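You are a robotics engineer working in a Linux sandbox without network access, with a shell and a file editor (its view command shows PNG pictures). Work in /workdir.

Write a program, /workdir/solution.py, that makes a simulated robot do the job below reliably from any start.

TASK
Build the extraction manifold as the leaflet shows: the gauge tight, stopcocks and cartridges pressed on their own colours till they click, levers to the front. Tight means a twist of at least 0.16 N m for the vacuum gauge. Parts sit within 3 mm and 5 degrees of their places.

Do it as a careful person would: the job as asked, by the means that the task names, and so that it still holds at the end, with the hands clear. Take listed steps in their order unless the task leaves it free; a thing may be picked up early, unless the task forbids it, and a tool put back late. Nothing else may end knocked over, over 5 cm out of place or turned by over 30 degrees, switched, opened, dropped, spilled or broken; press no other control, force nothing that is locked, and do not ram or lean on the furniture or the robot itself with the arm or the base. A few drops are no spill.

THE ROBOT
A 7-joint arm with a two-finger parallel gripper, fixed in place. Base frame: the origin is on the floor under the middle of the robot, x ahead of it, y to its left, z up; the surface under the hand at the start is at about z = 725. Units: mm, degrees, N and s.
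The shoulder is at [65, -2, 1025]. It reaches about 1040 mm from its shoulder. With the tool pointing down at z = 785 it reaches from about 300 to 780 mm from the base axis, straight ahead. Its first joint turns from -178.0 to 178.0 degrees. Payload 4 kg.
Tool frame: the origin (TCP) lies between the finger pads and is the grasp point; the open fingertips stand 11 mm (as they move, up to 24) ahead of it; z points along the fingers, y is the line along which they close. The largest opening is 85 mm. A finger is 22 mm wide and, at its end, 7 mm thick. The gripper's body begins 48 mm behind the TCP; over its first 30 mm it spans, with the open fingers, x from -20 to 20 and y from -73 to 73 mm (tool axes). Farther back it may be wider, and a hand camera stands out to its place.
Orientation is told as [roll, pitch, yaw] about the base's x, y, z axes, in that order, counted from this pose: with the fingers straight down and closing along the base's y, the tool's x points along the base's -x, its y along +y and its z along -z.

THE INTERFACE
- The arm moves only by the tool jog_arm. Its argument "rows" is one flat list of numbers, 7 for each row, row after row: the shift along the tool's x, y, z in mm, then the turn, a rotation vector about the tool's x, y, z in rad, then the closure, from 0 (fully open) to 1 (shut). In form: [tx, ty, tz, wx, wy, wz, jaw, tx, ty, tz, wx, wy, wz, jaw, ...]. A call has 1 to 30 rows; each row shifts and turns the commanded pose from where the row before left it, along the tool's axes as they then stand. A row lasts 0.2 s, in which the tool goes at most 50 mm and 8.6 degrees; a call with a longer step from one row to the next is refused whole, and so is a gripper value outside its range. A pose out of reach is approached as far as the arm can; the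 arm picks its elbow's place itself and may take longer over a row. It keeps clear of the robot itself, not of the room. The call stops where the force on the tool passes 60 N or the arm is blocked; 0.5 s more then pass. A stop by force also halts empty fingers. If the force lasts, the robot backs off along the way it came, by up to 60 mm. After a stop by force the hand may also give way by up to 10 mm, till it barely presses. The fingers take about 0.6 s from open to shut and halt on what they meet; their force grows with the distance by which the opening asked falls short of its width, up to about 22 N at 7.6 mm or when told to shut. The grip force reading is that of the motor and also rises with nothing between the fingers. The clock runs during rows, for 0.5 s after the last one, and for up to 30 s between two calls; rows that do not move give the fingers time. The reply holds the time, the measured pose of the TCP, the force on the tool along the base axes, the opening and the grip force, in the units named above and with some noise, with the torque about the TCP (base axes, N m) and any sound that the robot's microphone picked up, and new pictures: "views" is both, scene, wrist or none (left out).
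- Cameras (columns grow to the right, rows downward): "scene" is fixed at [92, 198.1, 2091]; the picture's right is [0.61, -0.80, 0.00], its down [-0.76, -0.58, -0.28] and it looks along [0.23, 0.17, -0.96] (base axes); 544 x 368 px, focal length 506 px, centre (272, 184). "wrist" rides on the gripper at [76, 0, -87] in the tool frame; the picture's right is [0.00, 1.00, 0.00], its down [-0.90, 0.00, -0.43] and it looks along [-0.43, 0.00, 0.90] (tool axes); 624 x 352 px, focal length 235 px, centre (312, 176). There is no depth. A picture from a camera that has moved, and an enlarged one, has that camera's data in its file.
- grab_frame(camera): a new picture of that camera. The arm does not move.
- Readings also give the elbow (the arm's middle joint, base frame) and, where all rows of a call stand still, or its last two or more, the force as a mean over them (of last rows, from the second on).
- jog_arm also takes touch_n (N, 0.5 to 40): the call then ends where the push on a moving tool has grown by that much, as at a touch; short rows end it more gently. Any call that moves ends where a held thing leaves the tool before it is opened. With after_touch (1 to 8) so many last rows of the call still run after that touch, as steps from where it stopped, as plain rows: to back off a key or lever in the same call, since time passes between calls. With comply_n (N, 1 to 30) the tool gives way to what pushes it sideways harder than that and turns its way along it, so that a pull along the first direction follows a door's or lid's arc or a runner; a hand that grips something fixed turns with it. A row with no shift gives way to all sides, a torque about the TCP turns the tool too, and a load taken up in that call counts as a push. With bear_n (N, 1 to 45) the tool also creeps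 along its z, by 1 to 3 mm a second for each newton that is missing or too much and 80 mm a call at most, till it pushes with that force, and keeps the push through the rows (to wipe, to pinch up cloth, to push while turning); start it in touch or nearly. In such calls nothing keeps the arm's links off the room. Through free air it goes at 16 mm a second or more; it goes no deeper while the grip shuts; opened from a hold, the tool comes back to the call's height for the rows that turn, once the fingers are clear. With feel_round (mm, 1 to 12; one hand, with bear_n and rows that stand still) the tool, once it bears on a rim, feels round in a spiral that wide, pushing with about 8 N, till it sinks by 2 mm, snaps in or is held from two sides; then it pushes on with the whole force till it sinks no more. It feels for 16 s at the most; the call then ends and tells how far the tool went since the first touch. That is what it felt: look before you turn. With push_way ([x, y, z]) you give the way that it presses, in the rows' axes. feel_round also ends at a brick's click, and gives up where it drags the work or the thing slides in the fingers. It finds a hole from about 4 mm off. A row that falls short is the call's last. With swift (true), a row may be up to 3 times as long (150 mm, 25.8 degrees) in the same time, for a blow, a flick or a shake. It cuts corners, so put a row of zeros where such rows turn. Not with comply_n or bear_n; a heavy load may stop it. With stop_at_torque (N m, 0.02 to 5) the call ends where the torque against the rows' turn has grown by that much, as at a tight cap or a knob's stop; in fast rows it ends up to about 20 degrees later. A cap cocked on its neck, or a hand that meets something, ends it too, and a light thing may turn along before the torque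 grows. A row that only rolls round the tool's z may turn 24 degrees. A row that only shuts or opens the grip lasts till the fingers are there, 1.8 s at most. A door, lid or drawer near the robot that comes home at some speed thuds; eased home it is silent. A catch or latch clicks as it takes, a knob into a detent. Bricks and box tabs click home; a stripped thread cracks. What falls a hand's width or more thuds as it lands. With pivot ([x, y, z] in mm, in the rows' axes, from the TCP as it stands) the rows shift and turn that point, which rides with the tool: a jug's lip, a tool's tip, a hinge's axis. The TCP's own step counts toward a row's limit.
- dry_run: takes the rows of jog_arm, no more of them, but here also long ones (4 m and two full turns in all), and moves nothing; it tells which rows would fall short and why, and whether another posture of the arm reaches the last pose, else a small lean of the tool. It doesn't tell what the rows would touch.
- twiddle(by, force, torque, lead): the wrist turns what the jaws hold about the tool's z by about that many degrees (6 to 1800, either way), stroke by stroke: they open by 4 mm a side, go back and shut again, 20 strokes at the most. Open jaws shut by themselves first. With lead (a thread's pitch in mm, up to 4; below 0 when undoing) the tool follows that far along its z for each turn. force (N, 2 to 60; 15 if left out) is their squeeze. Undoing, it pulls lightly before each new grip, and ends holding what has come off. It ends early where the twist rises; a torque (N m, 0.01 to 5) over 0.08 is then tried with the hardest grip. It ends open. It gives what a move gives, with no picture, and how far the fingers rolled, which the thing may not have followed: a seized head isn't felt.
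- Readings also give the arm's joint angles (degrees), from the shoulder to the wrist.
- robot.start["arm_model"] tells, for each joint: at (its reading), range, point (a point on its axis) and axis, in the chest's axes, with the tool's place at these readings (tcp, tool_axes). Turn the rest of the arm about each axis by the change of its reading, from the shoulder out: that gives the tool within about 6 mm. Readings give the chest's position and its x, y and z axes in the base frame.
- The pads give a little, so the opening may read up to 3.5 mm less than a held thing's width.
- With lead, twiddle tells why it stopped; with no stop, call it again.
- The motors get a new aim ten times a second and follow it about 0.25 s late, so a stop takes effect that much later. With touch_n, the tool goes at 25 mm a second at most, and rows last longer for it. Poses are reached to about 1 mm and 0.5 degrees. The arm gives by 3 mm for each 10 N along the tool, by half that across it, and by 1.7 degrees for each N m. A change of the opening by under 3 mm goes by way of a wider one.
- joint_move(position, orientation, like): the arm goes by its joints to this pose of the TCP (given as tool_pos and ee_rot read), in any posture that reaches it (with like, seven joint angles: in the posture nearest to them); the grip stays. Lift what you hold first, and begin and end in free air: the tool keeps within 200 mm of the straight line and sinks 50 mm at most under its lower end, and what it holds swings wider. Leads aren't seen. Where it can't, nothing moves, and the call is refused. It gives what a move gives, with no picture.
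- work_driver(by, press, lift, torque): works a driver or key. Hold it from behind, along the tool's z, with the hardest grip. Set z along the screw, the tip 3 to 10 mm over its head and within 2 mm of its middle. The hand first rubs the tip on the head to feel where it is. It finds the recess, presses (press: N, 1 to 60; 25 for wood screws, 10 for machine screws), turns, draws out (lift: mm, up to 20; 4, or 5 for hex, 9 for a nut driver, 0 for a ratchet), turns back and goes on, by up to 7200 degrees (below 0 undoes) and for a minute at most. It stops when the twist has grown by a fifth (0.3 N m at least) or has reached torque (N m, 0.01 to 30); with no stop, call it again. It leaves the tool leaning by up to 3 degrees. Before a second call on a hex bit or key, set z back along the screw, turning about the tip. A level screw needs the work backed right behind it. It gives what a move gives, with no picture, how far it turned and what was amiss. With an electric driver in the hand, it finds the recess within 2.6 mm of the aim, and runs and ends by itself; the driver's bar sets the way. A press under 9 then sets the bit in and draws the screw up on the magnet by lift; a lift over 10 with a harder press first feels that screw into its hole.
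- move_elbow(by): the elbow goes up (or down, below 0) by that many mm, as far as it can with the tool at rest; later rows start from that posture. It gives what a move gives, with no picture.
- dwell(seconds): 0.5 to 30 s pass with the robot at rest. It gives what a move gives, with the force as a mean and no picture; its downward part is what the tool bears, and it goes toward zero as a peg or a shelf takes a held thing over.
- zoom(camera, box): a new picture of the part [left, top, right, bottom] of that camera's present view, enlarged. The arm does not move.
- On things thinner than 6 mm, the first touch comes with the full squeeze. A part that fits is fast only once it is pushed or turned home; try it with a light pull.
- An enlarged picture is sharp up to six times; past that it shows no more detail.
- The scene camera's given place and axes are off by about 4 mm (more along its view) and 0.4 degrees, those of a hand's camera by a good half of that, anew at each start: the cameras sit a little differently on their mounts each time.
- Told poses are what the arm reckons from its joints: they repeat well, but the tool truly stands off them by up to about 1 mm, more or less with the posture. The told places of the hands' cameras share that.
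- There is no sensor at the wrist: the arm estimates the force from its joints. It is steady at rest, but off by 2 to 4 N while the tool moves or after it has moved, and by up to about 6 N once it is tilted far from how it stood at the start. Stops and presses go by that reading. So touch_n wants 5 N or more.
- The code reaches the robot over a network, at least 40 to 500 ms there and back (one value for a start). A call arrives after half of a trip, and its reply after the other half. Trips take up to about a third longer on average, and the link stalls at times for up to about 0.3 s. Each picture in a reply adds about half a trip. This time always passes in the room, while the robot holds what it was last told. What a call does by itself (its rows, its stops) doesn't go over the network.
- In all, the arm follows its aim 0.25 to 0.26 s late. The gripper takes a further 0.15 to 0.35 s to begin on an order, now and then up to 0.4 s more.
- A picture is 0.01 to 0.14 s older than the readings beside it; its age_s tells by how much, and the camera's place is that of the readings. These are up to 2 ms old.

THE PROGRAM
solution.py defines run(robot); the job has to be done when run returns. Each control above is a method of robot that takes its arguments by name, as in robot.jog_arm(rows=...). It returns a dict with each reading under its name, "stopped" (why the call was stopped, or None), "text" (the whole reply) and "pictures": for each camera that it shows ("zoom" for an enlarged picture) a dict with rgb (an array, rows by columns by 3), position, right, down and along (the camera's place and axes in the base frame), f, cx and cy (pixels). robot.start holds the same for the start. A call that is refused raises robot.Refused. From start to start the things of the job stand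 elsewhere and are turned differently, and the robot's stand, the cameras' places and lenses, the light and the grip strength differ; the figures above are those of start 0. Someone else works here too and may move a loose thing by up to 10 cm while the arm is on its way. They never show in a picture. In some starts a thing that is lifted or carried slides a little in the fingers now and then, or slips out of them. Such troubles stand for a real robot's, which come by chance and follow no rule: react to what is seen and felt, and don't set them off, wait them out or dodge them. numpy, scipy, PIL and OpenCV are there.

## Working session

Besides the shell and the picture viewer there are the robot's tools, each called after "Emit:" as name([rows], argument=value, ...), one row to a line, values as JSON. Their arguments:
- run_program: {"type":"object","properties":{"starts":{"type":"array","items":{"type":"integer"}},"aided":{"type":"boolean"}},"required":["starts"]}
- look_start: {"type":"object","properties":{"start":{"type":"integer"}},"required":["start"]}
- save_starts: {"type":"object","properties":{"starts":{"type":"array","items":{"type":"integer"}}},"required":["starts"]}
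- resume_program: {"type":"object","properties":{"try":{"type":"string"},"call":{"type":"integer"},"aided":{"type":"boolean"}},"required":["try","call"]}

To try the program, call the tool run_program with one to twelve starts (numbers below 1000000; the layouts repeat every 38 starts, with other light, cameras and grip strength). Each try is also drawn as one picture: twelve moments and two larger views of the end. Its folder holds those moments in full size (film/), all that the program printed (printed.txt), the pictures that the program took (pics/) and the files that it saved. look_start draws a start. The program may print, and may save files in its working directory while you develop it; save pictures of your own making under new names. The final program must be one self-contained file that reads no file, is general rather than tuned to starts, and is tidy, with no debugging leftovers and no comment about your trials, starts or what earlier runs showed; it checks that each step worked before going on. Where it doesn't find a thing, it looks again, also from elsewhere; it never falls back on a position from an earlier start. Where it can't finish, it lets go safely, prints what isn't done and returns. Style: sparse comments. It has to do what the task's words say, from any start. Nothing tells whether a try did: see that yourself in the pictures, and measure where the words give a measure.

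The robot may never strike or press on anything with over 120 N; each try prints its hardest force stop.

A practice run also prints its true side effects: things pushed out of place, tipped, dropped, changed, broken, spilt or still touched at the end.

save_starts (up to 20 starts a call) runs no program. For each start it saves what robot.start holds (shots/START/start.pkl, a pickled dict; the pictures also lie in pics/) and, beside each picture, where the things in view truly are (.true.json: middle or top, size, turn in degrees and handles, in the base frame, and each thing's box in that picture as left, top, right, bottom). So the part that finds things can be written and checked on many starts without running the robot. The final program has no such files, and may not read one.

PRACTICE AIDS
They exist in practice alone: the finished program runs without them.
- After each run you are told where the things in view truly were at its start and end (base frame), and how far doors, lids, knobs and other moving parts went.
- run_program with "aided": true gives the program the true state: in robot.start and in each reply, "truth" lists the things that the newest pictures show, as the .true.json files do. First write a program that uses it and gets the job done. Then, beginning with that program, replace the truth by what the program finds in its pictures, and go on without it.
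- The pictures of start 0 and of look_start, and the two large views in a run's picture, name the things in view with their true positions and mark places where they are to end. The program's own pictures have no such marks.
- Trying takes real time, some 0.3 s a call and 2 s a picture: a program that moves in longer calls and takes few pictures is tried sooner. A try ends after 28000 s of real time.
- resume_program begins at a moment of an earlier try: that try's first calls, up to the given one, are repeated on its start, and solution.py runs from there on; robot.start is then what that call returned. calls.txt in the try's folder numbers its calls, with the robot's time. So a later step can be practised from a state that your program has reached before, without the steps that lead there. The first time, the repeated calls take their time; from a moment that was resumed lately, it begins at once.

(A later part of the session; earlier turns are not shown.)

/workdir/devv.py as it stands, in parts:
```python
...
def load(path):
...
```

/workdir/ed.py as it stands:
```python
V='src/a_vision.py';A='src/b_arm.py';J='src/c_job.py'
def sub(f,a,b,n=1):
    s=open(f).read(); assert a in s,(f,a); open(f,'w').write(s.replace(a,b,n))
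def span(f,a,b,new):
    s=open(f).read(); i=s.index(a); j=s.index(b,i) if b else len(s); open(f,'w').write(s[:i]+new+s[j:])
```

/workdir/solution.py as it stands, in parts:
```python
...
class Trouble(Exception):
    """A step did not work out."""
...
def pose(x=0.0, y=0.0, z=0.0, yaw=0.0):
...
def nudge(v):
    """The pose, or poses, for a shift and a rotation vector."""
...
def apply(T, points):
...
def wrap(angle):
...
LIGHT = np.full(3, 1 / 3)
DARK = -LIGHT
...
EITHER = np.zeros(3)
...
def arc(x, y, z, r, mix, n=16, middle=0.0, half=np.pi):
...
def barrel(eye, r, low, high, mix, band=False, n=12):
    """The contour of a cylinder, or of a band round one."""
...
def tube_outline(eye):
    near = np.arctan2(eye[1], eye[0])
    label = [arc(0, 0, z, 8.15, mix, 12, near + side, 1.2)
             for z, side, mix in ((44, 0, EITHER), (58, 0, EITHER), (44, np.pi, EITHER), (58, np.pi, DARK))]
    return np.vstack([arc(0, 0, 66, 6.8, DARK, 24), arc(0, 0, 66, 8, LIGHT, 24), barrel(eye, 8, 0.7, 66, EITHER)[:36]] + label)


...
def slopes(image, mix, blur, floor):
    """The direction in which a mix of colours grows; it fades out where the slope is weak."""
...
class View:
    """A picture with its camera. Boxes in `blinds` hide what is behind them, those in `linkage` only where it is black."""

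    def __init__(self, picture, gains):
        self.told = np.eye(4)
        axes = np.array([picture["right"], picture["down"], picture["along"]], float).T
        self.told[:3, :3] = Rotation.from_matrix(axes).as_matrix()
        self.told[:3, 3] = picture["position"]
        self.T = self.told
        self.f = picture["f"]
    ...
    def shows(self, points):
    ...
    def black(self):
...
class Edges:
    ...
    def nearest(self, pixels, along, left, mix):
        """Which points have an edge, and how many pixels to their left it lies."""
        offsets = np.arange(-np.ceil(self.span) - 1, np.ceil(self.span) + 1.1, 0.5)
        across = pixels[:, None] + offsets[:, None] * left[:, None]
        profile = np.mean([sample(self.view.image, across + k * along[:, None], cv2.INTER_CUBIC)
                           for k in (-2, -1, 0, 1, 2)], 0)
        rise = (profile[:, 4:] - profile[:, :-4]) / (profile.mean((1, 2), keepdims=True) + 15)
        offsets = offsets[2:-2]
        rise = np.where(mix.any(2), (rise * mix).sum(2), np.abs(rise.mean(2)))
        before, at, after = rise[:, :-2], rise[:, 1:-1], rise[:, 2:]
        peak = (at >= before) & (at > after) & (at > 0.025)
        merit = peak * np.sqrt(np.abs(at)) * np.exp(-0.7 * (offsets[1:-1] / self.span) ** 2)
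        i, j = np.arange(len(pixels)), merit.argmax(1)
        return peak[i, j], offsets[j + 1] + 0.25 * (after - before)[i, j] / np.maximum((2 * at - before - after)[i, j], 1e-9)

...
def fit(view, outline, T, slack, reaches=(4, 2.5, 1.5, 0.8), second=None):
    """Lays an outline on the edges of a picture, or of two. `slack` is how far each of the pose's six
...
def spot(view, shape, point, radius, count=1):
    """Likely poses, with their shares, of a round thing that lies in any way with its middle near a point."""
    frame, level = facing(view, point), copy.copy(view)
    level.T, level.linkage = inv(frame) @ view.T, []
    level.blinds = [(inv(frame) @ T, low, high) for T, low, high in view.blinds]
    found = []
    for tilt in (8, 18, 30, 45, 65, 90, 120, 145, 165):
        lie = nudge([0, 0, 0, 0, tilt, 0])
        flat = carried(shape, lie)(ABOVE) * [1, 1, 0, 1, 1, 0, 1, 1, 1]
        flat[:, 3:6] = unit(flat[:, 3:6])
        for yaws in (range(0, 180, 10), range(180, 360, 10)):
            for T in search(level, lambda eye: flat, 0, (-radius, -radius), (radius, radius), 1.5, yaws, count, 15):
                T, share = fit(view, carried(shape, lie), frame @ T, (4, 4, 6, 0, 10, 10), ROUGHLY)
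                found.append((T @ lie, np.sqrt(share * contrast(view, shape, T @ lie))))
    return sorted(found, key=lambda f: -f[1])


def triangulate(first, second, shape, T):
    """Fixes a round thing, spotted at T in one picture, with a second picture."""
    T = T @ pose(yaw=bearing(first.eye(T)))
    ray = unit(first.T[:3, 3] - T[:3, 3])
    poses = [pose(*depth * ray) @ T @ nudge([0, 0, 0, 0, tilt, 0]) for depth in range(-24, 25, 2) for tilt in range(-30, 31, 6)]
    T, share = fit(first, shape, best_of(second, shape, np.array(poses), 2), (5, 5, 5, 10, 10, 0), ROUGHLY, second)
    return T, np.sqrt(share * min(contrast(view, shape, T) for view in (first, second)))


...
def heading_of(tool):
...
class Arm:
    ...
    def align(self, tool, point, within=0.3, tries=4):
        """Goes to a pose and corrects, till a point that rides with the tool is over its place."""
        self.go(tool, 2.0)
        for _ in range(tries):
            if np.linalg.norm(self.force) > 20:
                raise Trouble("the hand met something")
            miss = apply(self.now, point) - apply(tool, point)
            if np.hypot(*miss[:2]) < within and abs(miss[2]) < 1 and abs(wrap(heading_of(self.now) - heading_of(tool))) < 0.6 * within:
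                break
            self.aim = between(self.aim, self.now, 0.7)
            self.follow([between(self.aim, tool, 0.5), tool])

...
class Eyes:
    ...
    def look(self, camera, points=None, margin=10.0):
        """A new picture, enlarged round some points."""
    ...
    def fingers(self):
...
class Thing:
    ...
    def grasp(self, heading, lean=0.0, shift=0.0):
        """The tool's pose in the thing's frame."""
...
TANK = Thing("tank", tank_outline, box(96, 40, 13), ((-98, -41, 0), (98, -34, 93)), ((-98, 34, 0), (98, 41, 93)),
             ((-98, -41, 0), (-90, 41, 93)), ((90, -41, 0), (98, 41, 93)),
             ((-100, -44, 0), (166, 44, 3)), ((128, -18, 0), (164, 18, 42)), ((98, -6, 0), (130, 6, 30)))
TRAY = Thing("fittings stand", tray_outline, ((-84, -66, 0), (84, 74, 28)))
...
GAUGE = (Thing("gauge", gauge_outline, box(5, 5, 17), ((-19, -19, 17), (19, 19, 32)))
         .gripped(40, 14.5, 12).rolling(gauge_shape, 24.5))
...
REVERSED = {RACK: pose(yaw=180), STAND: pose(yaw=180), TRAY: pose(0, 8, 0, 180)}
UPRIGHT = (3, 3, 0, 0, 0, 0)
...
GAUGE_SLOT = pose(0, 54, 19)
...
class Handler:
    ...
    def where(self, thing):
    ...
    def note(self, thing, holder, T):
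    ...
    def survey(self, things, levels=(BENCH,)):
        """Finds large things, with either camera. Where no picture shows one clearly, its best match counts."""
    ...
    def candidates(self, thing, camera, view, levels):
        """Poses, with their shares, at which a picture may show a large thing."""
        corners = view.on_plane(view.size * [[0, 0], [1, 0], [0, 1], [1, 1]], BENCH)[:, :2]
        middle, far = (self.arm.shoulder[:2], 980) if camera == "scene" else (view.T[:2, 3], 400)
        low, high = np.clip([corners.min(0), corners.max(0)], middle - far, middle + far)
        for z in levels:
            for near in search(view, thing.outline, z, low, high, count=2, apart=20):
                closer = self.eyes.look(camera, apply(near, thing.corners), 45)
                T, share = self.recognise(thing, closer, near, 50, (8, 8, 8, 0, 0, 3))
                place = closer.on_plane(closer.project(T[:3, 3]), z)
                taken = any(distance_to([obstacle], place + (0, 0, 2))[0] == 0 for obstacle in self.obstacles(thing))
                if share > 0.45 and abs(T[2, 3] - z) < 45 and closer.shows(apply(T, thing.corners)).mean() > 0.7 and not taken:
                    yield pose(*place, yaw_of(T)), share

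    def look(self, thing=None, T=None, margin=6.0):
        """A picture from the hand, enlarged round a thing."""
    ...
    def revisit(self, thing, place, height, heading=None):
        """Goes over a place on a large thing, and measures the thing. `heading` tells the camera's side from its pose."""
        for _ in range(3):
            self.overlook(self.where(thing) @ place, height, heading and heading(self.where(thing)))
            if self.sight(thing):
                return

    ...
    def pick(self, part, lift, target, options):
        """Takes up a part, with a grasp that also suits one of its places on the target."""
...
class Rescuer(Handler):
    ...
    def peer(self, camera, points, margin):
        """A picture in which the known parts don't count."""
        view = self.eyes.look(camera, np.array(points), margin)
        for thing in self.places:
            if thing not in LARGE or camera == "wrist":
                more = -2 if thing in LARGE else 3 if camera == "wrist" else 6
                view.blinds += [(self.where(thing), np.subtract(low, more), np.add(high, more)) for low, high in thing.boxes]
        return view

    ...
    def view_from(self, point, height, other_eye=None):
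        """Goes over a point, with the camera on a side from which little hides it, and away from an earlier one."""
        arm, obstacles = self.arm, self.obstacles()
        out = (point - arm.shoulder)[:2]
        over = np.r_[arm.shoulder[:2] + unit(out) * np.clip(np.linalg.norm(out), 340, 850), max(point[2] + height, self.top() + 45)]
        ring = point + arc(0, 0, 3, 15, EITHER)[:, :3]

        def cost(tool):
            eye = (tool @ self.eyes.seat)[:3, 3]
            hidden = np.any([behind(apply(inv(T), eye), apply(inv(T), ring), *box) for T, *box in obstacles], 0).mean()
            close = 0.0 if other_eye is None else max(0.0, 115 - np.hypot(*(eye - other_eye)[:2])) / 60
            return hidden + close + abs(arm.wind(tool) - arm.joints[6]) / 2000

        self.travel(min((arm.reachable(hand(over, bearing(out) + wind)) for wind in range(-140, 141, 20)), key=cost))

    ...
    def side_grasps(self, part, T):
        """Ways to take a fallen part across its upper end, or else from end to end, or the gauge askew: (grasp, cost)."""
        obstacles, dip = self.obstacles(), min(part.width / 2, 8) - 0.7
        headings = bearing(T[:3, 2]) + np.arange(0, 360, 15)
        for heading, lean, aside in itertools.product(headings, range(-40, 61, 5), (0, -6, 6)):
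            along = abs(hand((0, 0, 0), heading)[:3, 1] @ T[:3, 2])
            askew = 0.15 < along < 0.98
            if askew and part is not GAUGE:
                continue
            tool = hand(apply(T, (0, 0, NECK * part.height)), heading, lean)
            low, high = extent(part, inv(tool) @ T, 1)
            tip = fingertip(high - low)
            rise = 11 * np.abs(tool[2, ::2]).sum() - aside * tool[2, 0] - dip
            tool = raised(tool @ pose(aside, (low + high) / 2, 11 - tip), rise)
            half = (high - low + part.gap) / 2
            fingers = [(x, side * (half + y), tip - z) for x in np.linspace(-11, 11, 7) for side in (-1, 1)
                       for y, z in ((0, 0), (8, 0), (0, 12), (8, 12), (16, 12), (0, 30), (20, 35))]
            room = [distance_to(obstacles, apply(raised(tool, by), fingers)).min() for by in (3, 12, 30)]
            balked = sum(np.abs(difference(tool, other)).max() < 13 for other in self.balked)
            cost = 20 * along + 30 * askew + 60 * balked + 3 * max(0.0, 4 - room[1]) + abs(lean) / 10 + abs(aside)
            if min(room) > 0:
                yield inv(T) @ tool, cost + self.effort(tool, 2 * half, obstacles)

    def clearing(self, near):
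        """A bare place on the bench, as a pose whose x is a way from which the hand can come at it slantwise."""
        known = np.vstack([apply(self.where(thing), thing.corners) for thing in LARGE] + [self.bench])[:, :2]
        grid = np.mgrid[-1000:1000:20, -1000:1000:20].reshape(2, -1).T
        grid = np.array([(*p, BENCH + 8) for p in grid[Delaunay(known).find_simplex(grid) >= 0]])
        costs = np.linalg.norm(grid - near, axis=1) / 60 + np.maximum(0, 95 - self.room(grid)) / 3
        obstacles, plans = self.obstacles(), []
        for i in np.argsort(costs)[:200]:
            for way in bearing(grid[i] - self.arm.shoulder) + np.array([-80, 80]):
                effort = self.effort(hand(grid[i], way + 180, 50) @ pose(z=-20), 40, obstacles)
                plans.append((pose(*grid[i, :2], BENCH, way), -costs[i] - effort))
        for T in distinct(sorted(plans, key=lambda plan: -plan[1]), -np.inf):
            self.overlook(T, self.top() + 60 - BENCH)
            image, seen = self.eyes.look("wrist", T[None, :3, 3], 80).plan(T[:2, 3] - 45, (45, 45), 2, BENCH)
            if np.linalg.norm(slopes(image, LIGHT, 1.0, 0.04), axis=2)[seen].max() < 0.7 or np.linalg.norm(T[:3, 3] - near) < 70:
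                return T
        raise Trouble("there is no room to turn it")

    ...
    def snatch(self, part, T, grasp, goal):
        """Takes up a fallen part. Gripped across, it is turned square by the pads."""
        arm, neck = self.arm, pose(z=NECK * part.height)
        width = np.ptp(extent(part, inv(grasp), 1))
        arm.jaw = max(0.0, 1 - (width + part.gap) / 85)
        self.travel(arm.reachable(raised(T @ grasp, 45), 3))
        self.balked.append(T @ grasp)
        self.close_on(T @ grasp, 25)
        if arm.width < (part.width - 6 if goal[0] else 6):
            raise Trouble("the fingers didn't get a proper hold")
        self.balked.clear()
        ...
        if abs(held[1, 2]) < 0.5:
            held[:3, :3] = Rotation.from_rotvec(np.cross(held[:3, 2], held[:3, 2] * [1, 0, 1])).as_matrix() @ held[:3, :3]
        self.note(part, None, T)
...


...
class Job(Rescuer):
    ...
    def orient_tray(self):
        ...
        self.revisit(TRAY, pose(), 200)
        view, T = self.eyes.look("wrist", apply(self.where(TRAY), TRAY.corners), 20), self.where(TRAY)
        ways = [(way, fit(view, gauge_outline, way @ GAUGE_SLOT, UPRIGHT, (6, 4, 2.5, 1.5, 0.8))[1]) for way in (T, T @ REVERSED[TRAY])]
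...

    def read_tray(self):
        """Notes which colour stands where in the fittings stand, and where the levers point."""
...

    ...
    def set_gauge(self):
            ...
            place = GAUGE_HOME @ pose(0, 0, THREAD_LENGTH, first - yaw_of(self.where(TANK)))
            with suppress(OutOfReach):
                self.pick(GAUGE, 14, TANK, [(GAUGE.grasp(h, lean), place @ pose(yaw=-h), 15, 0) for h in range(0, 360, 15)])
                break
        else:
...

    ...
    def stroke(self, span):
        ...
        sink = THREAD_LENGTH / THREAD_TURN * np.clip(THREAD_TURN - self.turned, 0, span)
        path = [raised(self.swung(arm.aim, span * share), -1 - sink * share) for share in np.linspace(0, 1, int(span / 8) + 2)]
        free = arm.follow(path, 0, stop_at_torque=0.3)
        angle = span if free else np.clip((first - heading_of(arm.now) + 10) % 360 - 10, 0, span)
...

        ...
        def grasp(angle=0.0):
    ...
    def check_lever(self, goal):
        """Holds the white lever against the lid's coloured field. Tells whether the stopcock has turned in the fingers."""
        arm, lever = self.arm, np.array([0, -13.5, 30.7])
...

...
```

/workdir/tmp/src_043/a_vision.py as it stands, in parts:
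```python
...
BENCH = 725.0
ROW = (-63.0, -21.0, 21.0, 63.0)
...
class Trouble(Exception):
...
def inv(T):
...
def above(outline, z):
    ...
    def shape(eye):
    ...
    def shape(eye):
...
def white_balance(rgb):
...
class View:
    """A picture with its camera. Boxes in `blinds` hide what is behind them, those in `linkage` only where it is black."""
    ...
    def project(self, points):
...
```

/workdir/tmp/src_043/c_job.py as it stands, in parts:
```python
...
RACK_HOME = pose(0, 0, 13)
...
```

```bash
cd /workdir && python3 - <<'E'
from ed import *
sub(V,"    return np.vstack([arc(0, 0, 66, 6.8, DARK, 24), arc(0, 0, 66, 8, LIGHT, 24), barrel(eye, 8, 0.7, 66, EITHER)[:36]] + label)",
"    rim = [arc(0, 0, 66, 6.8, DARK, 24), arc(0, 0, 66, 8, LIGHT, 24)]\n    return np.vstack(rim + [barrel(eye, 8, 0.7, 66, EITHER)[:36]] + label)")
sub(V,'"""A picture with its camera. Boxes in `blinds` hide what is behind them, those in `linkage` only where it is black."""',
'"""A picture with its camera. Boxes in `blinds` hide what is behind them, those in `linkage` only where black."""')
sub(V,"        return peak[i, j], offsets[j + 1] + 0.25 * (after - before)[i, j] / np.maximum((2 * at - before - after)[i, j], 1e-9)",
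"        bend = np.maximum((2 * at - before - after)[i, j], 1e-9)\n        return peak[i, j], offsets[j + 1] + 0.25 * (after - before)[i, j] / bend")
sub(V,"nudge([0, 0, 0, 0, tilt, 0]) for depth in range(-24, 25, 2) for tilt","nudge([0, 0, 0, 0, tilt, 0])\n             for depth in range(-24, 25, 2) for tilt")
sub(A,"            if np.hypot(*miss[:2]) < within and abs(miss[2]) < 1 and abs(wrap(heading_of(self.now) - heading_of(tool))) < 0.6 * within:",
"            turn = wrap(heading_of(self.now) - heading_of(tool))\n            if np.hypot(*miss[:2]) < within and abs(miss[2]) < 1 and abs(turn) < 0.6 * within:")
sub(J,"                if share > 0.45 and abs(T[2, 3] - z) < 45 and closer.shows(apply(T, thing.corners)).mean() > 0.7 and not taken:",
"                whole = closer.shows(apply(T, thing.corners)).mean() > 0.7\n                if share > 0.45 and abs(T[2, 3] - z) < 45 and whole and not taken:")
sub(J,'"""Goes over a place on a large thing, and measures the thing. `heading` tells the camera\'s side from its pose."""',
'"""Goes over a place on a large thing and measures it. `heading` tells the camera\'s side from its pose."""')
sub(J,"np.add(high, more)) for low, high in thing.boxes]","np.add(high, more))\n                                for low, high in thing.boxes]")
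sub(J,"340, 850), max(point[2] + height","340, 850),\n                     max(point[2] + height")
sub(J,'"""Ways to take a fallen part across its upper end, or else from end to end, or the gauge askew: (grasp, cost)."""',
'"""Ways to take a fallen part across its upper end, from end to end, or (the gauge) askew: (grasp, cost)."""')
sub(J,"            if np.linalg.norm(slopes(image, LIGHT, 1.0, 0.04), axis=2)[seen].max() < 0.7 or np.linalg.norm(T[:3, 3] - near) < 70:",
"            bare = np.linalg.norm(slopes(image, LIGHT, 1.0, 0.04), axis=2)[seen].max(initial=0) < 0.7\n            if bare or np.linalg.norm(T[:3, 3] - near) < 70:")
sub(J,"            held[:3, :3] = Rotation.from_rotvec(np.cross(held[:3, 2], held[:3, 2] * [1, 0, 1])).as_matrix() @ held[:3, :3]",
"            squaring = Rotation.from_rotvec(np.cross(held[:3, 2], held[:3, 2] * [1, 0, 1]))\n            held[:3, :3] = squaring.as_matrix() @ held[:3, :3]")
span(J,"        view, T = self.eyes.look(\"wrist\", apply(self.where(TRAY), TRAY.corners), 20)","    def read_tray",'''        ways = self.where(TRAY), self.where(TRAY) @ REVERSED[TRAY]
        view = self.eyes.look("wrist", apply(ways[0], TRAY.corners), 20)
        shares = [fit(view, gauge_outline, T @ GAUGE_SLOT, UPRIGHT, (6, 4, 2.5, 1.5, 0.8))[1] for T in ways]
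        if max(shares) < 0.3:
            self.survey([TRAY])
            raise Trouble("the gauge doesn't show")
        self.note(TRAY, None, ways[np.argmax(shares)])

''')
sub(J,'''            with suppress(OutOfReach):
                self.pick(GAUGE, 14, TANK, [(GAUGE.grasp(h, lean), place @ pose(yaw=-h), 15, 0) for h in range(0, 360, 15)])
''','''            options = [(GAUGE.grasp(h, lean), place @ pose(yaw=-h), 15, 0) for h in range(0, 360, 15)]
            with suppress(OutOfReach):
                self.pick(GAUGE, 14, TANK, options)
''')
sub(J,"-1 - sink * share) for share in np.linspace","-1 - sink * share)\n                for share in np.linspace")
sub(J,'"""Holds the white lever against the lid\'s coloured field. Tells whether the stopcock has turned in the fingers."""',
'"""Shows the white lever against the lid\'s coloured field. Tells whether it has turned in the fingers."""')
E
python3 mk.py --final; awk 'length>120 {print FILENAME":"FNR}' solution.py; cp src/* tmp/src_043/
```

```text
(no output)
```

Emit:
run_program(starts=[29,30,31,32,33,34,35,36,37,646])

```text
start 29: the program ran to its end; ended at 802 s after 472 calls; force stops 0; side effects: none; picture: runs/043_start29/film.png
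truly, at the start (base frame, mm): vacuum tank middle [211.0, 370.0, 771.0], turned -34.0 degrees; grey tube rack middle [-41.0, 566.0, 760.0], turned -55.0 degrees; collection tube middle [27.0, 699.0, 763.0], turned -48.0 degrees; collection tube middle [55.0, 668.0, 763.0], turned -48.0 degrees; collection tube middle [84.0, 637.0, 763.0], turned -48.0 degrees; collection tube middle [112.0, 606.0, 763.0], turned -48.0 degrees; manifold lid middle [190.0, 759.0, 739.0], turned -157.0 degrees; red stopcock middle [395.0, 124.0, 762.0], turned -47.0 degrees; red cartridge middle [421.0, 187.0, 763.0], turned -62.0 degrees; yellow stopcock middle [354.0, 200.0, 762.0], turned -82.0 degrees; yellow cartridge middle [460.0, 113.0, 763.0], turned -62.0 degrees; green stopcock middle [416.0, 86.0, 762.0], turned -32.0 degrees; green cartridge middle [401.0, 224.0, 763.0], turned -62.0 degrees; blue stopcock middle [374.0, 162.0, 762.0], turned -72.0 degrees; blue cartridge middle [441.0, 150.0, 763.0], turned -62.0 degrees; vacuum gauge middle [478.0, 194.0, 760.0], turned -62.0 degrees
truly, at the end (base frame, mm): vacuum tank middle [212.0, 370.0, 771.0], turned -34.0 degrees; grey tube rack middle [185.0, 389.0, 773.0], turned -34.0 degrees; manifold lid middle [184.0, 388.0, 826.0], turned -34.0 degrees; red stopcock middle [130.0, 420.0, 849.0], turned -35.0 degrees; red cartridge middle [133.0, 424.0, 893.0], turned -10.0 degrees; yellow stopcock middle [165.0, 396.0, 849.0], turned -34.0 degrees; yellow cartridge middle [167.0, 400.0, 893.0], turned -9.0 degrees; green stopcock middle [199.0, 372.0, 849.0], turned -35.0 degrees; green cartridge middle [202.0, 376.0, 893.0], turned -59.0 degrees; blue stopcock middle [234.0, 348.0, 849.0], turned -35.0 degrees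; blue cartridge middle [236.0, 352.0, 893.0], turned -35.0 degrees; vacuum gauge middle [305.0, 306.0, 774.0], turned 93.0 degrees; white fittings stand middle [434.0, 170.0, 739.0], turned -62.0 degrees; white tube stand middle [69.0, 653.0, 738.0], turned -48.0 degrees; leaflet middle [546.0, 595.0, 858.0], turned -33.0 degrees
gauge: it slipped out of the fingers
The manifold is built.

start 30: the program ran to its end; ended at 669 s after 474 calls; force stops 0; side effects: none; picture: runs/043_start30/film.png
truly, at the start (base frame, mm): vacuum tank middle [456.0, 420.0, 771.0], turned -48.0 degrees; grey tube rack middle [66.0, 661.0, 760.0], turned -59.0 degrees; collection tube middle [149.0, 478.0, 763.0], turned -18.0 degrees; collection tube middle [189.0, 465.0, 763.0], turned -18.0 degrees; collection tube middle [228.0, 451.0, 763.0], turned -18.0 degrees; collection tube middle [268.0, 438.0, 763.0], turned -18.0 degrees; manifold lid middle [267.0, 718.0, 739.0], turned -133.0 degrees; red stopcock middle [652.0, 173.0, 762.0], turned -3.0 degrees; red cartridge middle [628.0, 237.0, 763.0], turned -18.0 degrees; yellow stopcock middle [570.0, 201.0, 762.0], turned -38.0 degrees; yellow cartridge middle [707.0, 211.0, 763.0], turned -18.0 degrees; green stopcock middle [693.0, 160.0, 762.0], turned 12.0 degrees; green cartridge middle [588.0, 250.0, 763.0], turned -18.0 degrees; blue stopcock middle [610.0, 187.0, 762.0], turned -28.0 degrees; blue cartridge middle [668.0, 224.0, 763.0], turned -18.0 degrees; vacuum gauge middle [664.0, 281.0, 760.0], turned -18.0 degrees
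truly, at the end (base frame, mm): vacuum tank middle [456.0, 420.0, 771.0], turned -48.0 degrees; grey tube rack middle [435.0, 445.0, 773.0], turned -48.0 degrees; manifold lid middle [435.0, 445.0, 826.0], turned -48.0 degrees; red stopcock middle [389.0, 488.0, 849.0], turned -48.0 degrees; red cartridge middle [392.0, 491.0, 893.0], turned 16.0 degrees; yellow stopcock middle [417.0, 457.0, 849.0], turned -48.0 degrees; yellow cartridge middle [421.0, 460.0, 893.0], turned 13.0 degrees; green stopcock middle [445.0, 426.0, 849.0], turned -47.0 degrees; green cartridge middle [449.0, 429.0, 893.0], turned 17.0 degrees; blue stopcock middle [473.0, 395.0, 849.0], turned -48.0 degrees; blue cartridge middle [477.0, 398.0, 893.0], turned 17.0 degrees; vacuum gauge middle [532.0, 336.0, 774.0], turned 56.0 degrees; leaflet middle [646.0, 605.0, 858.0], turned -34.0 degrees; white fittings stand middle [649.0, 234.0, 739.0], turned -18.0 degrees; white tube stand middle [209.0, 458.0, 738.0], turned -18.0 degrees
The manifold is built.

start 31: the program ran to its end; ended at 792 s after 437 calls; force stops 0; side effects: none; picture: runs/043_start31/film.png
truly, at the start (base frame, mm): vacuum tank middle [385.0, 350.0, 771.0], turned -145.0 degrees; grey tube rack middle [137.0, 436.0, 760.0], turned 140.0 degrees; collection tube middle [107.0, 601.0, 763.0], turned -46.0 degrees; collection tube middle [136.0, 571.0, 763.0], turned -46.0 degrees; collection tube middle [165.0, 541.0, 763.0], turned -46.0 degrees; collection tube middle [195.0, 511.0, 763.0], turned -46.0 degrees; manifold lid middle [288.0, 628.0, 739.0], turned 122.0 degrees; red stopcock middle [609.0, 200.0, 762.0], turned -16.0 degrees; red cartridge middle [598.0, 267.0,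 763.0], turned -31.0 degrees; yellow stopcock middle [534.0, 244.0, 762.0], turned -51.0 degrees; yellow cartridge middle [671.0, 225.0, 763.0], turned -31.0 degrees; green stopcock middle [646.0, 178.0, 762.0], turned -1.0 degrees; green cartridge middle [562.0, 289.0, 763.0], turned -31.0 degrees; blue stopcock middle [571.0, 222.0, 762.0], turned -41.0 degrees; blue cartridge middle [635.0, 246.0, 763.0], turned -31.0 degrees; vacuum gauge middle [644.0, 303.0, 760.0], turned -31.0 degrees
truly, at the end (base frame, mm): vacuum tank middle [385.0, 349.0, 771.0], turned -145.0 degrees; grey tube rack middle [413.0, 368.0, 773.0], turned 35.0 degrees; manifold lid middle [412.0, 368.0, 826.0], turned -145.0 degrees; red stopcock middle [461.0, 409.0, 849.0], turned -145.0 degrees; red cartridge middle [464.0, 405.0, 893.0], turned -30.0 degrees; yellow stopcock middle [427.0, 384.0, 849.0], turned -144.0 degrees; yellow cartridge middle [430.0, 381.0, 893.0], turned 10.0 degrees; green stopcock middle [393.0, 360.0, 849.0], turned -145.0 degrees; green cartridge middle [396.0, 356.0, 893.0], turned -29.0 degrees; blue stopcock middle [358.0, 336.0, 849.0], turned -145.0 degrees; blue cartridge middle [361.0, 332.0, 893.0], turned 23.0 degrees; vacuum gauge middle [293.0, 284.0, 774.0], turned 79.0 degrees; white fittings stand middle [618.0, 260.0, 739.0], turned -31.0 degrees; white tube stand middle [151.0, 556.0, 738.0], turned -46.0 degrees
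The manifold is built.

start 32: the program ran to its end; ended at 812 s after 437 calls; force stops 0; side effects: none; picture: runs/043_start32/film.png
truly, at the start (base frame, mm): vacuum tank middle [597.0, 295.0, 771.0], turned -147.0 degrees; grey tube rack middle [432.0, 428.0, 760.0], turned 47.0 degrees; collection tube middle [274.0, 562.0, 763.0], turned -20.0 degrees; collection tube middle [314.0, 547.0, 763.0], turned -20.0 degrees; collection tube middle [353.0, 532.0, 763.0], turned -20.0 degrees; collection tube middle [392.0, 518.0, 763.0], turned -20.0 degrees; manifold lid middle [471.0, 690.0, 739.0], turned 44.0 degrees; red stopcock middle [717.0, 80.0, 762.0], turned -41.0 degrees; red cartridge middle [736.0, 145.0, 763.0], turned -56.0 degrees; yellow stopcock middle [668.0, 152.0, 762.0], turned -76.0 degrees; yellow cartridge middle [783.0, 76.0, 763.0], turned -56.0 degrees; green stopcock middle [741.0, 45.0, 762.0], turned -26.0 degrees; green cartridge middle [713.0, 180.0, 763.0], turned -56.0 degrees; blue stopcock middle [692.0, 117.0, 762.0], turned -66.0 degrees; blue cartridge middle [760.0, 111.0, 763.0], turned -56.0 degrees; vacuum gauge middle [793.0, 158.0, 760.0], turned -56.0 degrees
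truly, at the end (base frame, mm): vacuum tank middle [597.0, 295.0, 771.0], turned -147.0 degrees; grey tube rack middle [625.0, 314.0, 773.0], turned 33.0 degrees; manifold lid middle [625.0, 314.0, 826.0], turned -147.0 degrees; red stopcock middle [676.0, 352.0, 849.0], turned -148.0 degrees; red cartridge middle [678.0, 348.0, 893.0], turned -27.0 degrees; yellow stopcock middle [640.0, 329.0, 849.0], turned -147.0 degrees; yellow cartridge middle [643.0, 325.0, 893.0], turned -122.0 degrees; green stopcock middle [605.0, 306.0, 849.0], turned -147.0 degrees; green cartridge middle [607.0, 302.0, 893.0], turned -57.0 degrees; blue stopcock middle [570.0, 284.0, 849.0], turned -148.0 degrees; blue cartridge middle [572.0, 280.0, 893.0], turned -32.0 degrees; vacuum gauge middle [502.0, 234.0, 774.0], turned 96.0 degrees; white fittings stand middle [751.0, 130.0, 739.0], turned -56.0 degrees; leaflet middle [835.0, 488.0, 858.0], turned -39.0 degrees; white tube stand middle [333.0, 540.0, 738.0], turned -21.0 degrees
The manifold is built.

start 33: the program ran to its end; ended at 637 s after 419 calls; force stops 0; side effects: none; picture: runs/043_start33/film.png
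truly, at the start (base frame, mm): vacuum tank middle [505.0, 390.0, 771.0], turned -114.0 degrees; grey tube rack middle [75.0, 684.0, 760.0], turned -28.0 degrees; collection tube middle [228.0, 629.0, 763.0], turned -31.0 degrees; collection tube middle [265.0, 608.0, 763.0], turned -31.0 degrees; collection tube middle [301.0, 586.0, 763.0], turned -31.0 degrees; collection tube middle [337.0, 565.0, 763.0], turned -31.0 degrees; manifold lid middle [393.0, 662.0, 739.0], turned -40.0 degrees; red stopcock middle [638.0, 182.0, 762.0], turned -54.0 degrees; red cartridge middle [672.0, 241.0, 763.0], turned -69.0 degrees; yellow stopcock middle [607.0, 263.0, 762.0], turned -89.0 degrees; yellow cartridge middle [701.0, 162.0, 763.0], turned -69.0 degrees; green stopcock middle [654.0, 142.0, 762.0], turned -39.0 degrees; green cartridge middle [657.0, 280.0, 763.0], turned -69.0 degrees; blue stopcock middle [622.0, 223.0, 762.0], turned -79.0 degrees; blue cartridge middle [686.0, 202.0, 763.0], turned -69.0 degrees; vacuum gauge middle [729.0, 241.0, 760.0], turned -69.0 degrees
truly, at the end (base frame, mm): vacuum tank middle [505.0, 391.0, 771.0], turned -114.0 degrees; grey tube rack middle [520.0, 421.0, 773.0], turned -114.0 degrees; manifold lid middle [519.0, 421.0, 826.0], turned -114.0 degrees; red stopcock middle [541.0, 481.0, 849.0], turned -115.0 degrees; red cartridge middle [545.0, 479.0, 893.0], turned -48.0 degrees; yellow stopcock middle [523.0, 442.0, 849.0], turned -114.0 degrees; yellow cartridge middle [528.0, 440.0, 893.0], turned -49.0 degrees; green stopcock middle [506.0, 404.0, 849.0], turned -115.0 degrees; green cartridge middle [510.0, 402.0, 893.0], turned -49.0 degrees; blue stopcock middle [489.0, 366.0, 849.0], turned -115.0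 degrees; blue cartridge middle [493.0, 364.0, 893.0], turned -49.0 degrees; vacuum gauge middle [459.0, 288.0, 774.0], turned 60.0 degrees; white fittings stand middle [683.0, 223.0, 739.0], turned -69.0 degrees; leaflet middle [741.0, 619.0, 858.0], turned -53.0 degrees; white tube stand middle [283.0, 597.0, 738.0], turned -31.0 degrees
The manifold is built.

start 34: the program ran to its end; ended at 773 s after 458 calls; force stops 0; side effects: none; picture: runs/043_start34/film.png
truly, at the start (base frame, mm): vacuum tank middle [437.0, 292.0, 771.0], turned 35.0 degrees; grey tube rack middle [396.0, 508.0, 760.0], turned -34.0 degrees; collection tube middle [116.0, 411.0, 763.0], turned -11.0 degrees; collection tube middle [240.0, 388.0, 763.0], turned -11.0 degrees; manifold lid middle [302.0, 694.0, 739.0], turned -129.0 degrees; red stopcock middle [530.0, 34.0, 762.0], turned -52.0 degrees; red cartridge middle [562.0, 94.0, 763.0], turned -67.0 degrees; yellow stopcock middle [497.0, 114.0, 762.0], turned -87.0 degrees; yellow cartridge middle [594.0, 17.0, 763.0], turned -67.0 degrees; green stopcock middle [547.0, -6.0, 762.0], turned -37.0 degrees; green cartridge middle [546.0, 133.0, 763.0], turned -67.0 degrees; blue stopcock middle [513.0, 75.0, 762.0], turned -77.0 degrees; blue cartridge middle [578.0, 55.0, 763.0], turned -67.0 degrees; vacuum gauge middle [620.0, 96.0, 760.0], turned -67.0 degrees; white fittings stand middle [574.0, 76.0, 739.0], turned -67.0 degrees
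truly, at the end (base frame, mm): vacuum tank middle [438.0, 291.0, 771.0], turned 35.0 degrees; grey tube rack middle [411.0, 274.0, 773.0], turned 35.0 degrees; manifold lid middle [410.0, 272.0, 826.0], turned 35.0 degrees; red stopcock middle [361.0, 232.0, 849.0], turned 35.0 degrees; red cartridge middle [358.0, 236.0, 893.0], turned -30.0 degrees; yellow stopcock middle [396.0, 256.0, 849.0], turned 35.0 degrees; yellow cartridge middle [393.0, 260.0, 893.0], turned -31.0 degrees; green stopcock middle [430.0, 280.0, 849.0], turned 35.0 degrees; green cartridge middle [427.0, 284.0, 893.0], turned -55.0 degrees; blue stopcock middle [465.0, 304.0, 849.0], turned 35.0 degrees; blue cartridge middle [462.0, 308.0, 893.0], turned -31.0 degrees; vacuum gauge middle [530.0, 356.0, 774.0], turned 55.0 degrees; white fittings stand middle [574.0, 76.0, 739.0], turned -67.0 degrees; leaflet middle [698.0, 519.0, 858.0], turned -47.0 degrees; white tube stand middle [178.0, 399.0, 738.0], turned -11.0 degrees
gauge: the arm refused a move: it found no way there; nothing moved
The manifold is built.

start 35: the program ran to its end; ended at 832 s after 475 calls; force stops 0; side effects: none; picture: runs/043_start35/film.png
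truly, at the start (base frame, mm): vacuum tank middle [286.0, 409.0, 771.0], turned -94.0 degrees; grey tube rack middle [57.0, 565.0, 760.0], turned 117.0 degrees; collection tube middle [91.0, 679.0, 763.0], turned -47.0 degrees; collection tube middle [120.0, 648.0, 763.0], turned -47.0 degrees; collection tube middle [148.0, 618.0, 763.0], turned -47.0 degrees; collection tube middle [177.0, 587.0, 763.0], turned -47.0 degrees; manifold lid middle [183.0, 723.0, 739.0], turned 139.0 degrees; red stopcock middle [617.0, 154.0, 762.0], turned -9.0 degrees; red cartridge middle [598.0, 219.0, 763.0], turned -24.0 degrees; yellow stopcock middle [537.0, 188.0, 762.0], turned -44.0 degrees; yellow cartridge middle [675.0, 185.0, 763.0], turned -24.0 degrees; green stopcock middle [657.0, 137.0, 762.0], turned 6.0 degrees; green cartridge middle [560.0, 236.0, 763.0], turned -24.0 degrees; blue stopcock middle [576.0, 171.0, 762.0], turned -34.0 degrees; blue cartridge middle [637.0, 202.0, 763.0], turned -24.0 degrees; vacuum gauge middle [639.0, 260.0, 760.0], turned -24.0 degrees
truly, at the end (base frame, mm): vacuum tank middle [286.0, 409.0, 771.0], turned -94.0 degrees; grey tube rack middle [289.0, 442.0, 773.0], turned 85.0 degrees; collection tube middle [284.0, 380.0, 775.0], turned -80.0 degrees; collection tube middle [291.0, 463.0, 775.0], turned -65.0 degrees; manifold lid middle [288.0, 442.0, 826.0], turned -94.0 degrees; red stopcock middle [288.0, 505.0, 849.0], turned -95.0 degrees; red cartridge middle [293.0, 505.0, 893.0], turned 25.0 degrees; yellow stopcock middle [285.0, 463.0, 849.0], turned -94.0 degrees; yellow cartridge middle [290.0, 463.0, 893.0], turned 0.0 degrees; green stopcock middle [282.0, 421.0, 849.0], turned -95.0 degrees; green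 cartridge middle [286.0, 421.0, 893.0], turned 24.0 degrees; blue stopcock middle [278.0, 379.0, 849.0], turned -94.0 degrees; blue cartridge middle [283.0, 379.0, 893.0], turned 25.0 degrees; vacuum gauge middle [277.0, 297.0, 774.0], turned 70.0 degrees; white tube stand middle [134.0, 633.0, 738.0], turned -47.0 degrees; white fittings stand middle [619.0, 214.0, 739.0], turned -24.0 degrees
rack: it doesn't go down into its place
The manifold is built.

start 36: the program ran to its end; ended at 765 s after 487 calls; force stops 0; side effects: none; picture: runs/043_start36/film.png
truly, at the start (base frame, mm): vacuum tank middle [483.0, 308.0, 771.0], turned 4.0 degrees; grey tube rack middle [220.0, 409.0, 760.0], turned 109.0 degrees; collection tube middle [235.0, 601.0, 763.0], turned -46.0 degrees; collection tube middle [265.0, 571.0, 763.0], turned -46.0 degrees; collection tube middle [294.0, 540.0, 763.0], turned -46.0 degrees; collection tube middle [323.0, 510.0, 763.0], turned -46.0 degrees; manifold lid middle [419.0, 679.0, 739.0], turned 155.0 degrees; red stopcock middle [663.0, -13.0, 762.0], turned -12.0 degrees; red cartridge middle [648.0, 54.0, 763.0], turned -27.0 degrees; yellow stopcock middle [586.0, 27.0, 762.0], turned -47.0 degrees; yellow cartridge middle [723.0, 16.0, 763.0], turned -27.0 degrees; green stopcock middle [702.0, -32.0, 762.0], turned 3.0 degrees; green cartridge middle [611.0, 73.0, 763.0], turned -27.0 degrees; blue cartridge middle [686.0, 35.0, 763.0], turned -27.0 degrees; vacuum gauge middle [691.0, 93.0, 760.0], turned -27.0 degrees; white tube stand middle [279.0, 556.0, 738.0], turned -46.0 degrees
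truly, at the end (base frame, mm): vacuum tank middle [483.0, 308.0, 771.0], turned 4.0 degrees; grey tube rack middle [451.0, 306.0, 773.0], turned 4.0 degrees; manifold lid middle [451.0, 305.0, 826.0], turned 4.0 degrees; red stopcock middle [388.0, 296.0, 849.0], turned 4.0 degrees; red cartridge middle [388.0, 301.0, 893.0], turned 4.0 degrees; yellow stopcock middle [430.0, 299.0, 849.0], turned 3.0 degrees; yellow cartridge middle [430.0, 304.0, 893.0], turned 3.0 degrees; green stopcock middle [472.0, 302.0, 849.0], turned 4.0 degrees; green cartridge middle [472.0, 307.0, 893.0], turned 4.0 degrees; blue stopcock middle [514.0, 305.0, 849.0], turned 3.0 degrees; blue cartridge middle [514.0, 310.0, 893.0], turned 4.0 degrees; vacuum gauge middle [596.0, 315.0, 774.0], turned 50.0 degrees; leaflet middle [739.0, 500.0, 858.0], turned -31.0 degrees; white fittings stand middle [669.0, 48.0, 739.0], turned -27.0 degrees; white tube stand middle [279.0, 555.0, 738.0], turned -46.0 degrees
The manifold is built.

start 37: the program ran to its end; ended at 696 s after 486 calls; force stops 0; side effects: none; picture: runs/043_start37/film.png
truly, at the start (base frame, mm): vacuum tank middle [434.0, 457.0, 771.0], turned 33.0 degrees; grey tube rack middle [170.0, 495.0, 760.0], turned 126.0 degrees; collection tube middle [169.0, 640.0, 763.0], turned -42.0 degrees; collection tube middle [200.0, 612.0, 763.0], turned -42.0 degrees; collection tube middle [232.0, 585.0, 763.0], turned -42.0 degrees; collection tube middle [263.0, 557.0, 763.0], turned -42.0 degrees; manifold lid middle [307.0, 760.0, 739.0], turned -98.0 degrees; red stopcock middle [568.0, 148.0, 762.0], turned -20.0 degrees; red cartridge middle [563.0, 216.0, 763.0], turned -35.0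 degrees; yellow stopcock middle [497.0, 198.0, 762.0], turned -55.0 degrees; yellow cartridge middle [632.0, 168.0, 763.0], turned -35.0 degrees; green stopcock middle [604.0, 124.0, 762.0], turned -5.0 degrees; green cartridge middle [528.0, 240.0, 763.0], turned -35.0 degrees; blue stopcock middle [532.0, 173.0, 762.0], turned -45.0 degrees; blue cartridge middle [597.0, 192.0, 763.0], turned -35.0 degrees; vacuum gauge middle [611.0, 249.0, 760.0], turned -35.0 degrees
truly, at the end (base frame, mm): vacuum tank middle [434.0, 457.0, 771.0], turned 33.0 degrees; grey tube rack middle [407.0, 439.0, 773.0], turned 33.0 degrees; manifold lid middle [406.0, 440.0, 826.0], turned 33.0 degrees; red stopcock middle [355.0, 402.0, 849.0], turned 33.0 degrees; red cartridge middle [353.0, 406.0, 893.0], turned 8.0 degrees; yellow stopcock middle [391.0, 424.0, 849.0], turned 33.0 degrees; yellow cartridge middle [388.0, 428.0, 893.0], turned 8.0 degrees; green stopcock middle [426.0, 447.0, 849.0], turned 32.0 degrees; green cartridge middle [423.0, 451.0, 893.0], turned 8.0 degrees; blue stopcock middle [461.0, 470.0, 849.0], turned 33.0 degrees; blue cartridge middle [459.0, 474.0, 893.0], turned 7.0 degrees; vacuum gauge middle [529.0, 518.0, 774.0], turned 67.0 degrees; leaflet middle [655.0, 630.0, 858.0], turned -50.0 degrees; white tube stand middle [216.0, 599.0, 738.0], turned -42.0 degrees; white fittings stand middle [582.0, 208.0, 739.0], turned -35.0 degrees
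The manifold is built.

start 646: the program ran to its end; ended at 862 s after 435 calls; force stops 0; side effects: none; picture: runs/043_start646/film.png
truly, at the start (base frame, mm): vacuum tank middle [474.0, 373.0, 771.0], turned 52.0 degrees; grey tube rack middle [146.0, 539.0, 760.0], turned -37.0 degrees; collection tube middle [202.0, 745.0, 763.0], turned -38.0 degrees; collection tube middle [235.0, 719.0, 763.0], turned -38.0 degrees; collection tube middle [268.0, 693.0, 763.0], turned -38.0 degrees; collection tube middle [301.0, 666.0, 763.0], turned -38.0 degrees; manifold lid middle [427.0, 583.0, 739.0], turned -5.0 degrees; red stopcock middle [548.0, 126.0, 762.0], turned -25.0 degrees; red cartridge middle [549.0, 194.0, 763.0], turned -40.0 degrees; yellow stopcock middle [482.0, 182.0, 762.0], turned -60.0 degrees; yellow cartridge middle [613.0, 140.0, 763.0], turned -40.0 degrees; green stopcock middle [581.0, 99.0, 762.0], turned -10.0 degrees; green cartridge middle [517.0, 221.0, 763.0], turned -40.0 degrees; blue stopcock middle [514.0, 154.0, 762.0], turned -50.0 degrees; blue cartridge middle [581.0, 167.0, 763.0], turned -40.0 degrees; vacuum gauge middle [600.0, 222.0, 760.0], turned -40.0 degrees
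truly, at the end (base frame, mm): vacuum tank middle [474.0, 373.0, 771.0], turned 52.0 degrees; grey tube rack middle [454.0, 345.0, 773.0], turned -128.0 degrees; manifold lid middle [454.0, 346.0, 826.0], turned 52.0 degrees; red stopcock middle [419.0, 293.0, 849.0], turned 52.0 degrees; red cartridge middle [415.0, 296.0, 893.0], turned -12.0 degrees; yellow stopcock middle [445.0, 326.0, 849.0], turned 53.0 degrees; yellow cartridge middle [441.0, 329.0, 893.0], turned -13.0 degrees; green stopcock middle [470.0, 360.0, 849.0], turned 52.0 degrees; green cartridge middle [467.0, 363.0, 893.0], turned -38.0 degrees; blue stopcock middle [496.0, 393.0, 849.0], turned 52.0 degrees; blue cartridge middle [492.0, 396.0, 893.0], turned -12.0 degrees; vacuum gauge middle [543.0, 462.0, 774.0], turned 63.0 degrees; white fittings stand middle [567.0, 183.0, 739.0], turned -40.0 degrees; leaflet middle [641.0, 711.0, 858.0], turned -46.0 degrees
The manifold is built.
```

```bash
cd /workdir && ls runs/043_start35 runs/043_start35/film | tr '\n' ' '; echo; ls runs/043_start35/pics | wc -l; ls runs/043_start35/pics | head -12 | tr '\n' ' '; echo; head -5 runs/043_start35/calls.txt | cut -c1-300; cat pm.py; cat runs/043_start35/pics/$(ls runs/043_start35/pics | grep json | sed -n 30p) | head -c 900
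```

```text
runs/043_start35: calls.txt film film.png pics printed.txt solution.py  runs/043_start35/film: 00_0s.png 01_27s.png 02_54s.png 03_90s.png 04_144s.png 05_212s.png 06_265s.png 07_365s.png 08_512s.png 09_666s.png 10_742s.png 11_832s.png 
252
000_scene.json 000_scene.png 000_wrist.json 000_wrist.png 001_scene.json 001_scene.png 002_zoom.json 002_zoom.png 003_zoom.json 003_zoom.png 004_zoom.json 004_zoom.png 
1 0.2 s grab_frame
2 1.8 s zoom
3 2.9 s zoom
4 3.3 s zoom
5 4.4 s zoom
import sys,glob,cv2,numpy as np
# pm.py rundir from to : montage of the pictures taken by calls from..to
d,a,b=sys.argv[1],int(sys.argv[2]),int(sys.argv[3]); cols=int(sys.argv[4]) if len(sys.argv)>4 else 3
calls=[l.split() for l in open(d+'/calls.txt')]; ims=[]
P=sorted(glob.glob(f'{d}/pics/*.png'),key=lambda p:int(p.split('/')[-1].split('_')[0]))[2:]
for c,p in zip([c for c in calls if c[-1] in('zoom','grab_frame')],P):
    if a<=int(c[0])<=b:
        im=cv2.resize(cv2.imread(p),(624,352)); cv2.putText(im,f'call {c[0]} {p.split("/")[-1]}',(5,20),0,.7,(0,0,255),2); ims.append(im)
while len(ims)%cols: ims.append(0*ims[0])
cv2.imwrite('tmp/m.png',np.vstack([np.hstack(ims[i:i+cols]) for i in range(0,len(ims),cols)]))
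{"position": [213.4, 447.8, 1000.1], "right": [0.0811, 0.9967, -0.0053], "down": [0.8996, -0.0708, 0.431], "along": [0.4292, -0.0397, -0.9024], "f": 465.0, "cx": 308.8, "cy": 146.5, "age_s": 0.021}
```

```bash
cd /workdir && cat > tmp/tubes.py <<'E'
from off import *
run=sys.argv[1]; ends=eval(sys.argv[2]); ims=[]
for n,(x,y,yaw) in ends.items():
    d=f'runs/{run}_start{n}'; T=pose(x,y,BENCH,yaw)@pose(-33)@RACK_HOME; best=None
    for p in sorted(glob.glob(d+'/pics/*_zoom.png')):
        j=json.load(open(p[:-3]+'json'))
        if np.linalg.norm(np.subtract(j['position'],T[:3,3]))>380: continue
        rgb=cv2.imread(p)[...,::-1]; v=View(dict(j,rgb=rgb),white_balance(cv2.imread(d+'/pics/000_wrist.png')[...,::-1]))
        if not v.shows(apply(T,[(a,0,69) for a in ROW])).all(): continue
        tank=fit(v,tank_outline,T@inv(RACK_HOME),(4,4,4,0,0,1))[0]@RACK_HOME
        F=[fit(v,above(tube_outline,60),tank@pose(a,0,3),(2,2,0,0,0,0),(2.5,1.5,.8)) for a in ROW]; s=min(f[1] for f in F)
        if best is None or s>best[0]: best=s,p,v,F,tank,rgb
    s,p,v,F,tank,rgb=best
    print(n,p[-12:],'share %.2f'%s,'rim off (mm)',[round(float(np.hypot(*((inv(tank)@f[0])[:2,3]-(a,0)))),1) for f,a in zip(F,ROW)])
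    px=v.project(apply(tank@inv(RACK_HOME),TANK.corners)); lo=np.maximum(px.min(0),0).astype(int); hi=px.max(0).astype(int)
    c=np.ascontiguousarray(rgb[lo[1]:hi[1],lo[0]:hi[0],::-1]); k=min(330/c.shape[1],260/c.shape[0]); c=cv2.resize(c,None,fx=k,fy=k); im=np.zeros((262,332,3),np.uint8); im[:c.shape[0],:c.shape[1]]=c
    cv2.putText(im,str(n),(4,18),0,.6,(0,0,255),2); ims.append(im)
while len(ims)%4: ims.append(0*ims[0])
cv2.imwrite('tmp/m.png',np.vstack([np.hstack(ims[i:i+4]) for i in range(0,len(ims),4)]))
E
./py tmp/tubes.py 043 "{29:(212,370,-34),30:(456,420,-48),31:(385,349,-145),32:(597,295,-147),33:(505,391,-114),34:(438,291,35),35:(286,409,-94),36:(483,308,4),37:(434,457,33),646:(474,373,52)}"
```

```text
29 296_zoom.png share 0.35 rim off (mm) [1.0, 1.4, 1.2, 0.9]
30 281_zoom.png share 0.87 rim off (mm) [2.1, 2.5, 2.3, 1.5]
31 239_zoom.png share 0.51 rim off (mm) [1.5, 0.8, 0.5, 0.5]
32 253_zoom.png share 0.77 rim off (mm) [1.4, 1.2, 1.0, 0.3]
33 232_zoom.png share 0.20 rim off (mm) [1.6, 2.5, 1.6, 0.9]
34 274_zoom.png share 0.94 rim off (mm) [2.2, 2.3, 2.4, 2.2]
35 289_zoom.png share 0.62 rim off (mm) [1.1, 0.9, 0.6, 0.8]
36 304_zoom.png share 0.91 rim off (mm) [0.8, 1.1, 1.4, 1.7]
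37 284_zoom.png share 0.48 rim off (mm) [1.2, 0.8, 1.6, 1.8]
646 244_zoom.png share 0.54 rim off (mm) [2.1, 2.1, 2.3, 2.4]
```

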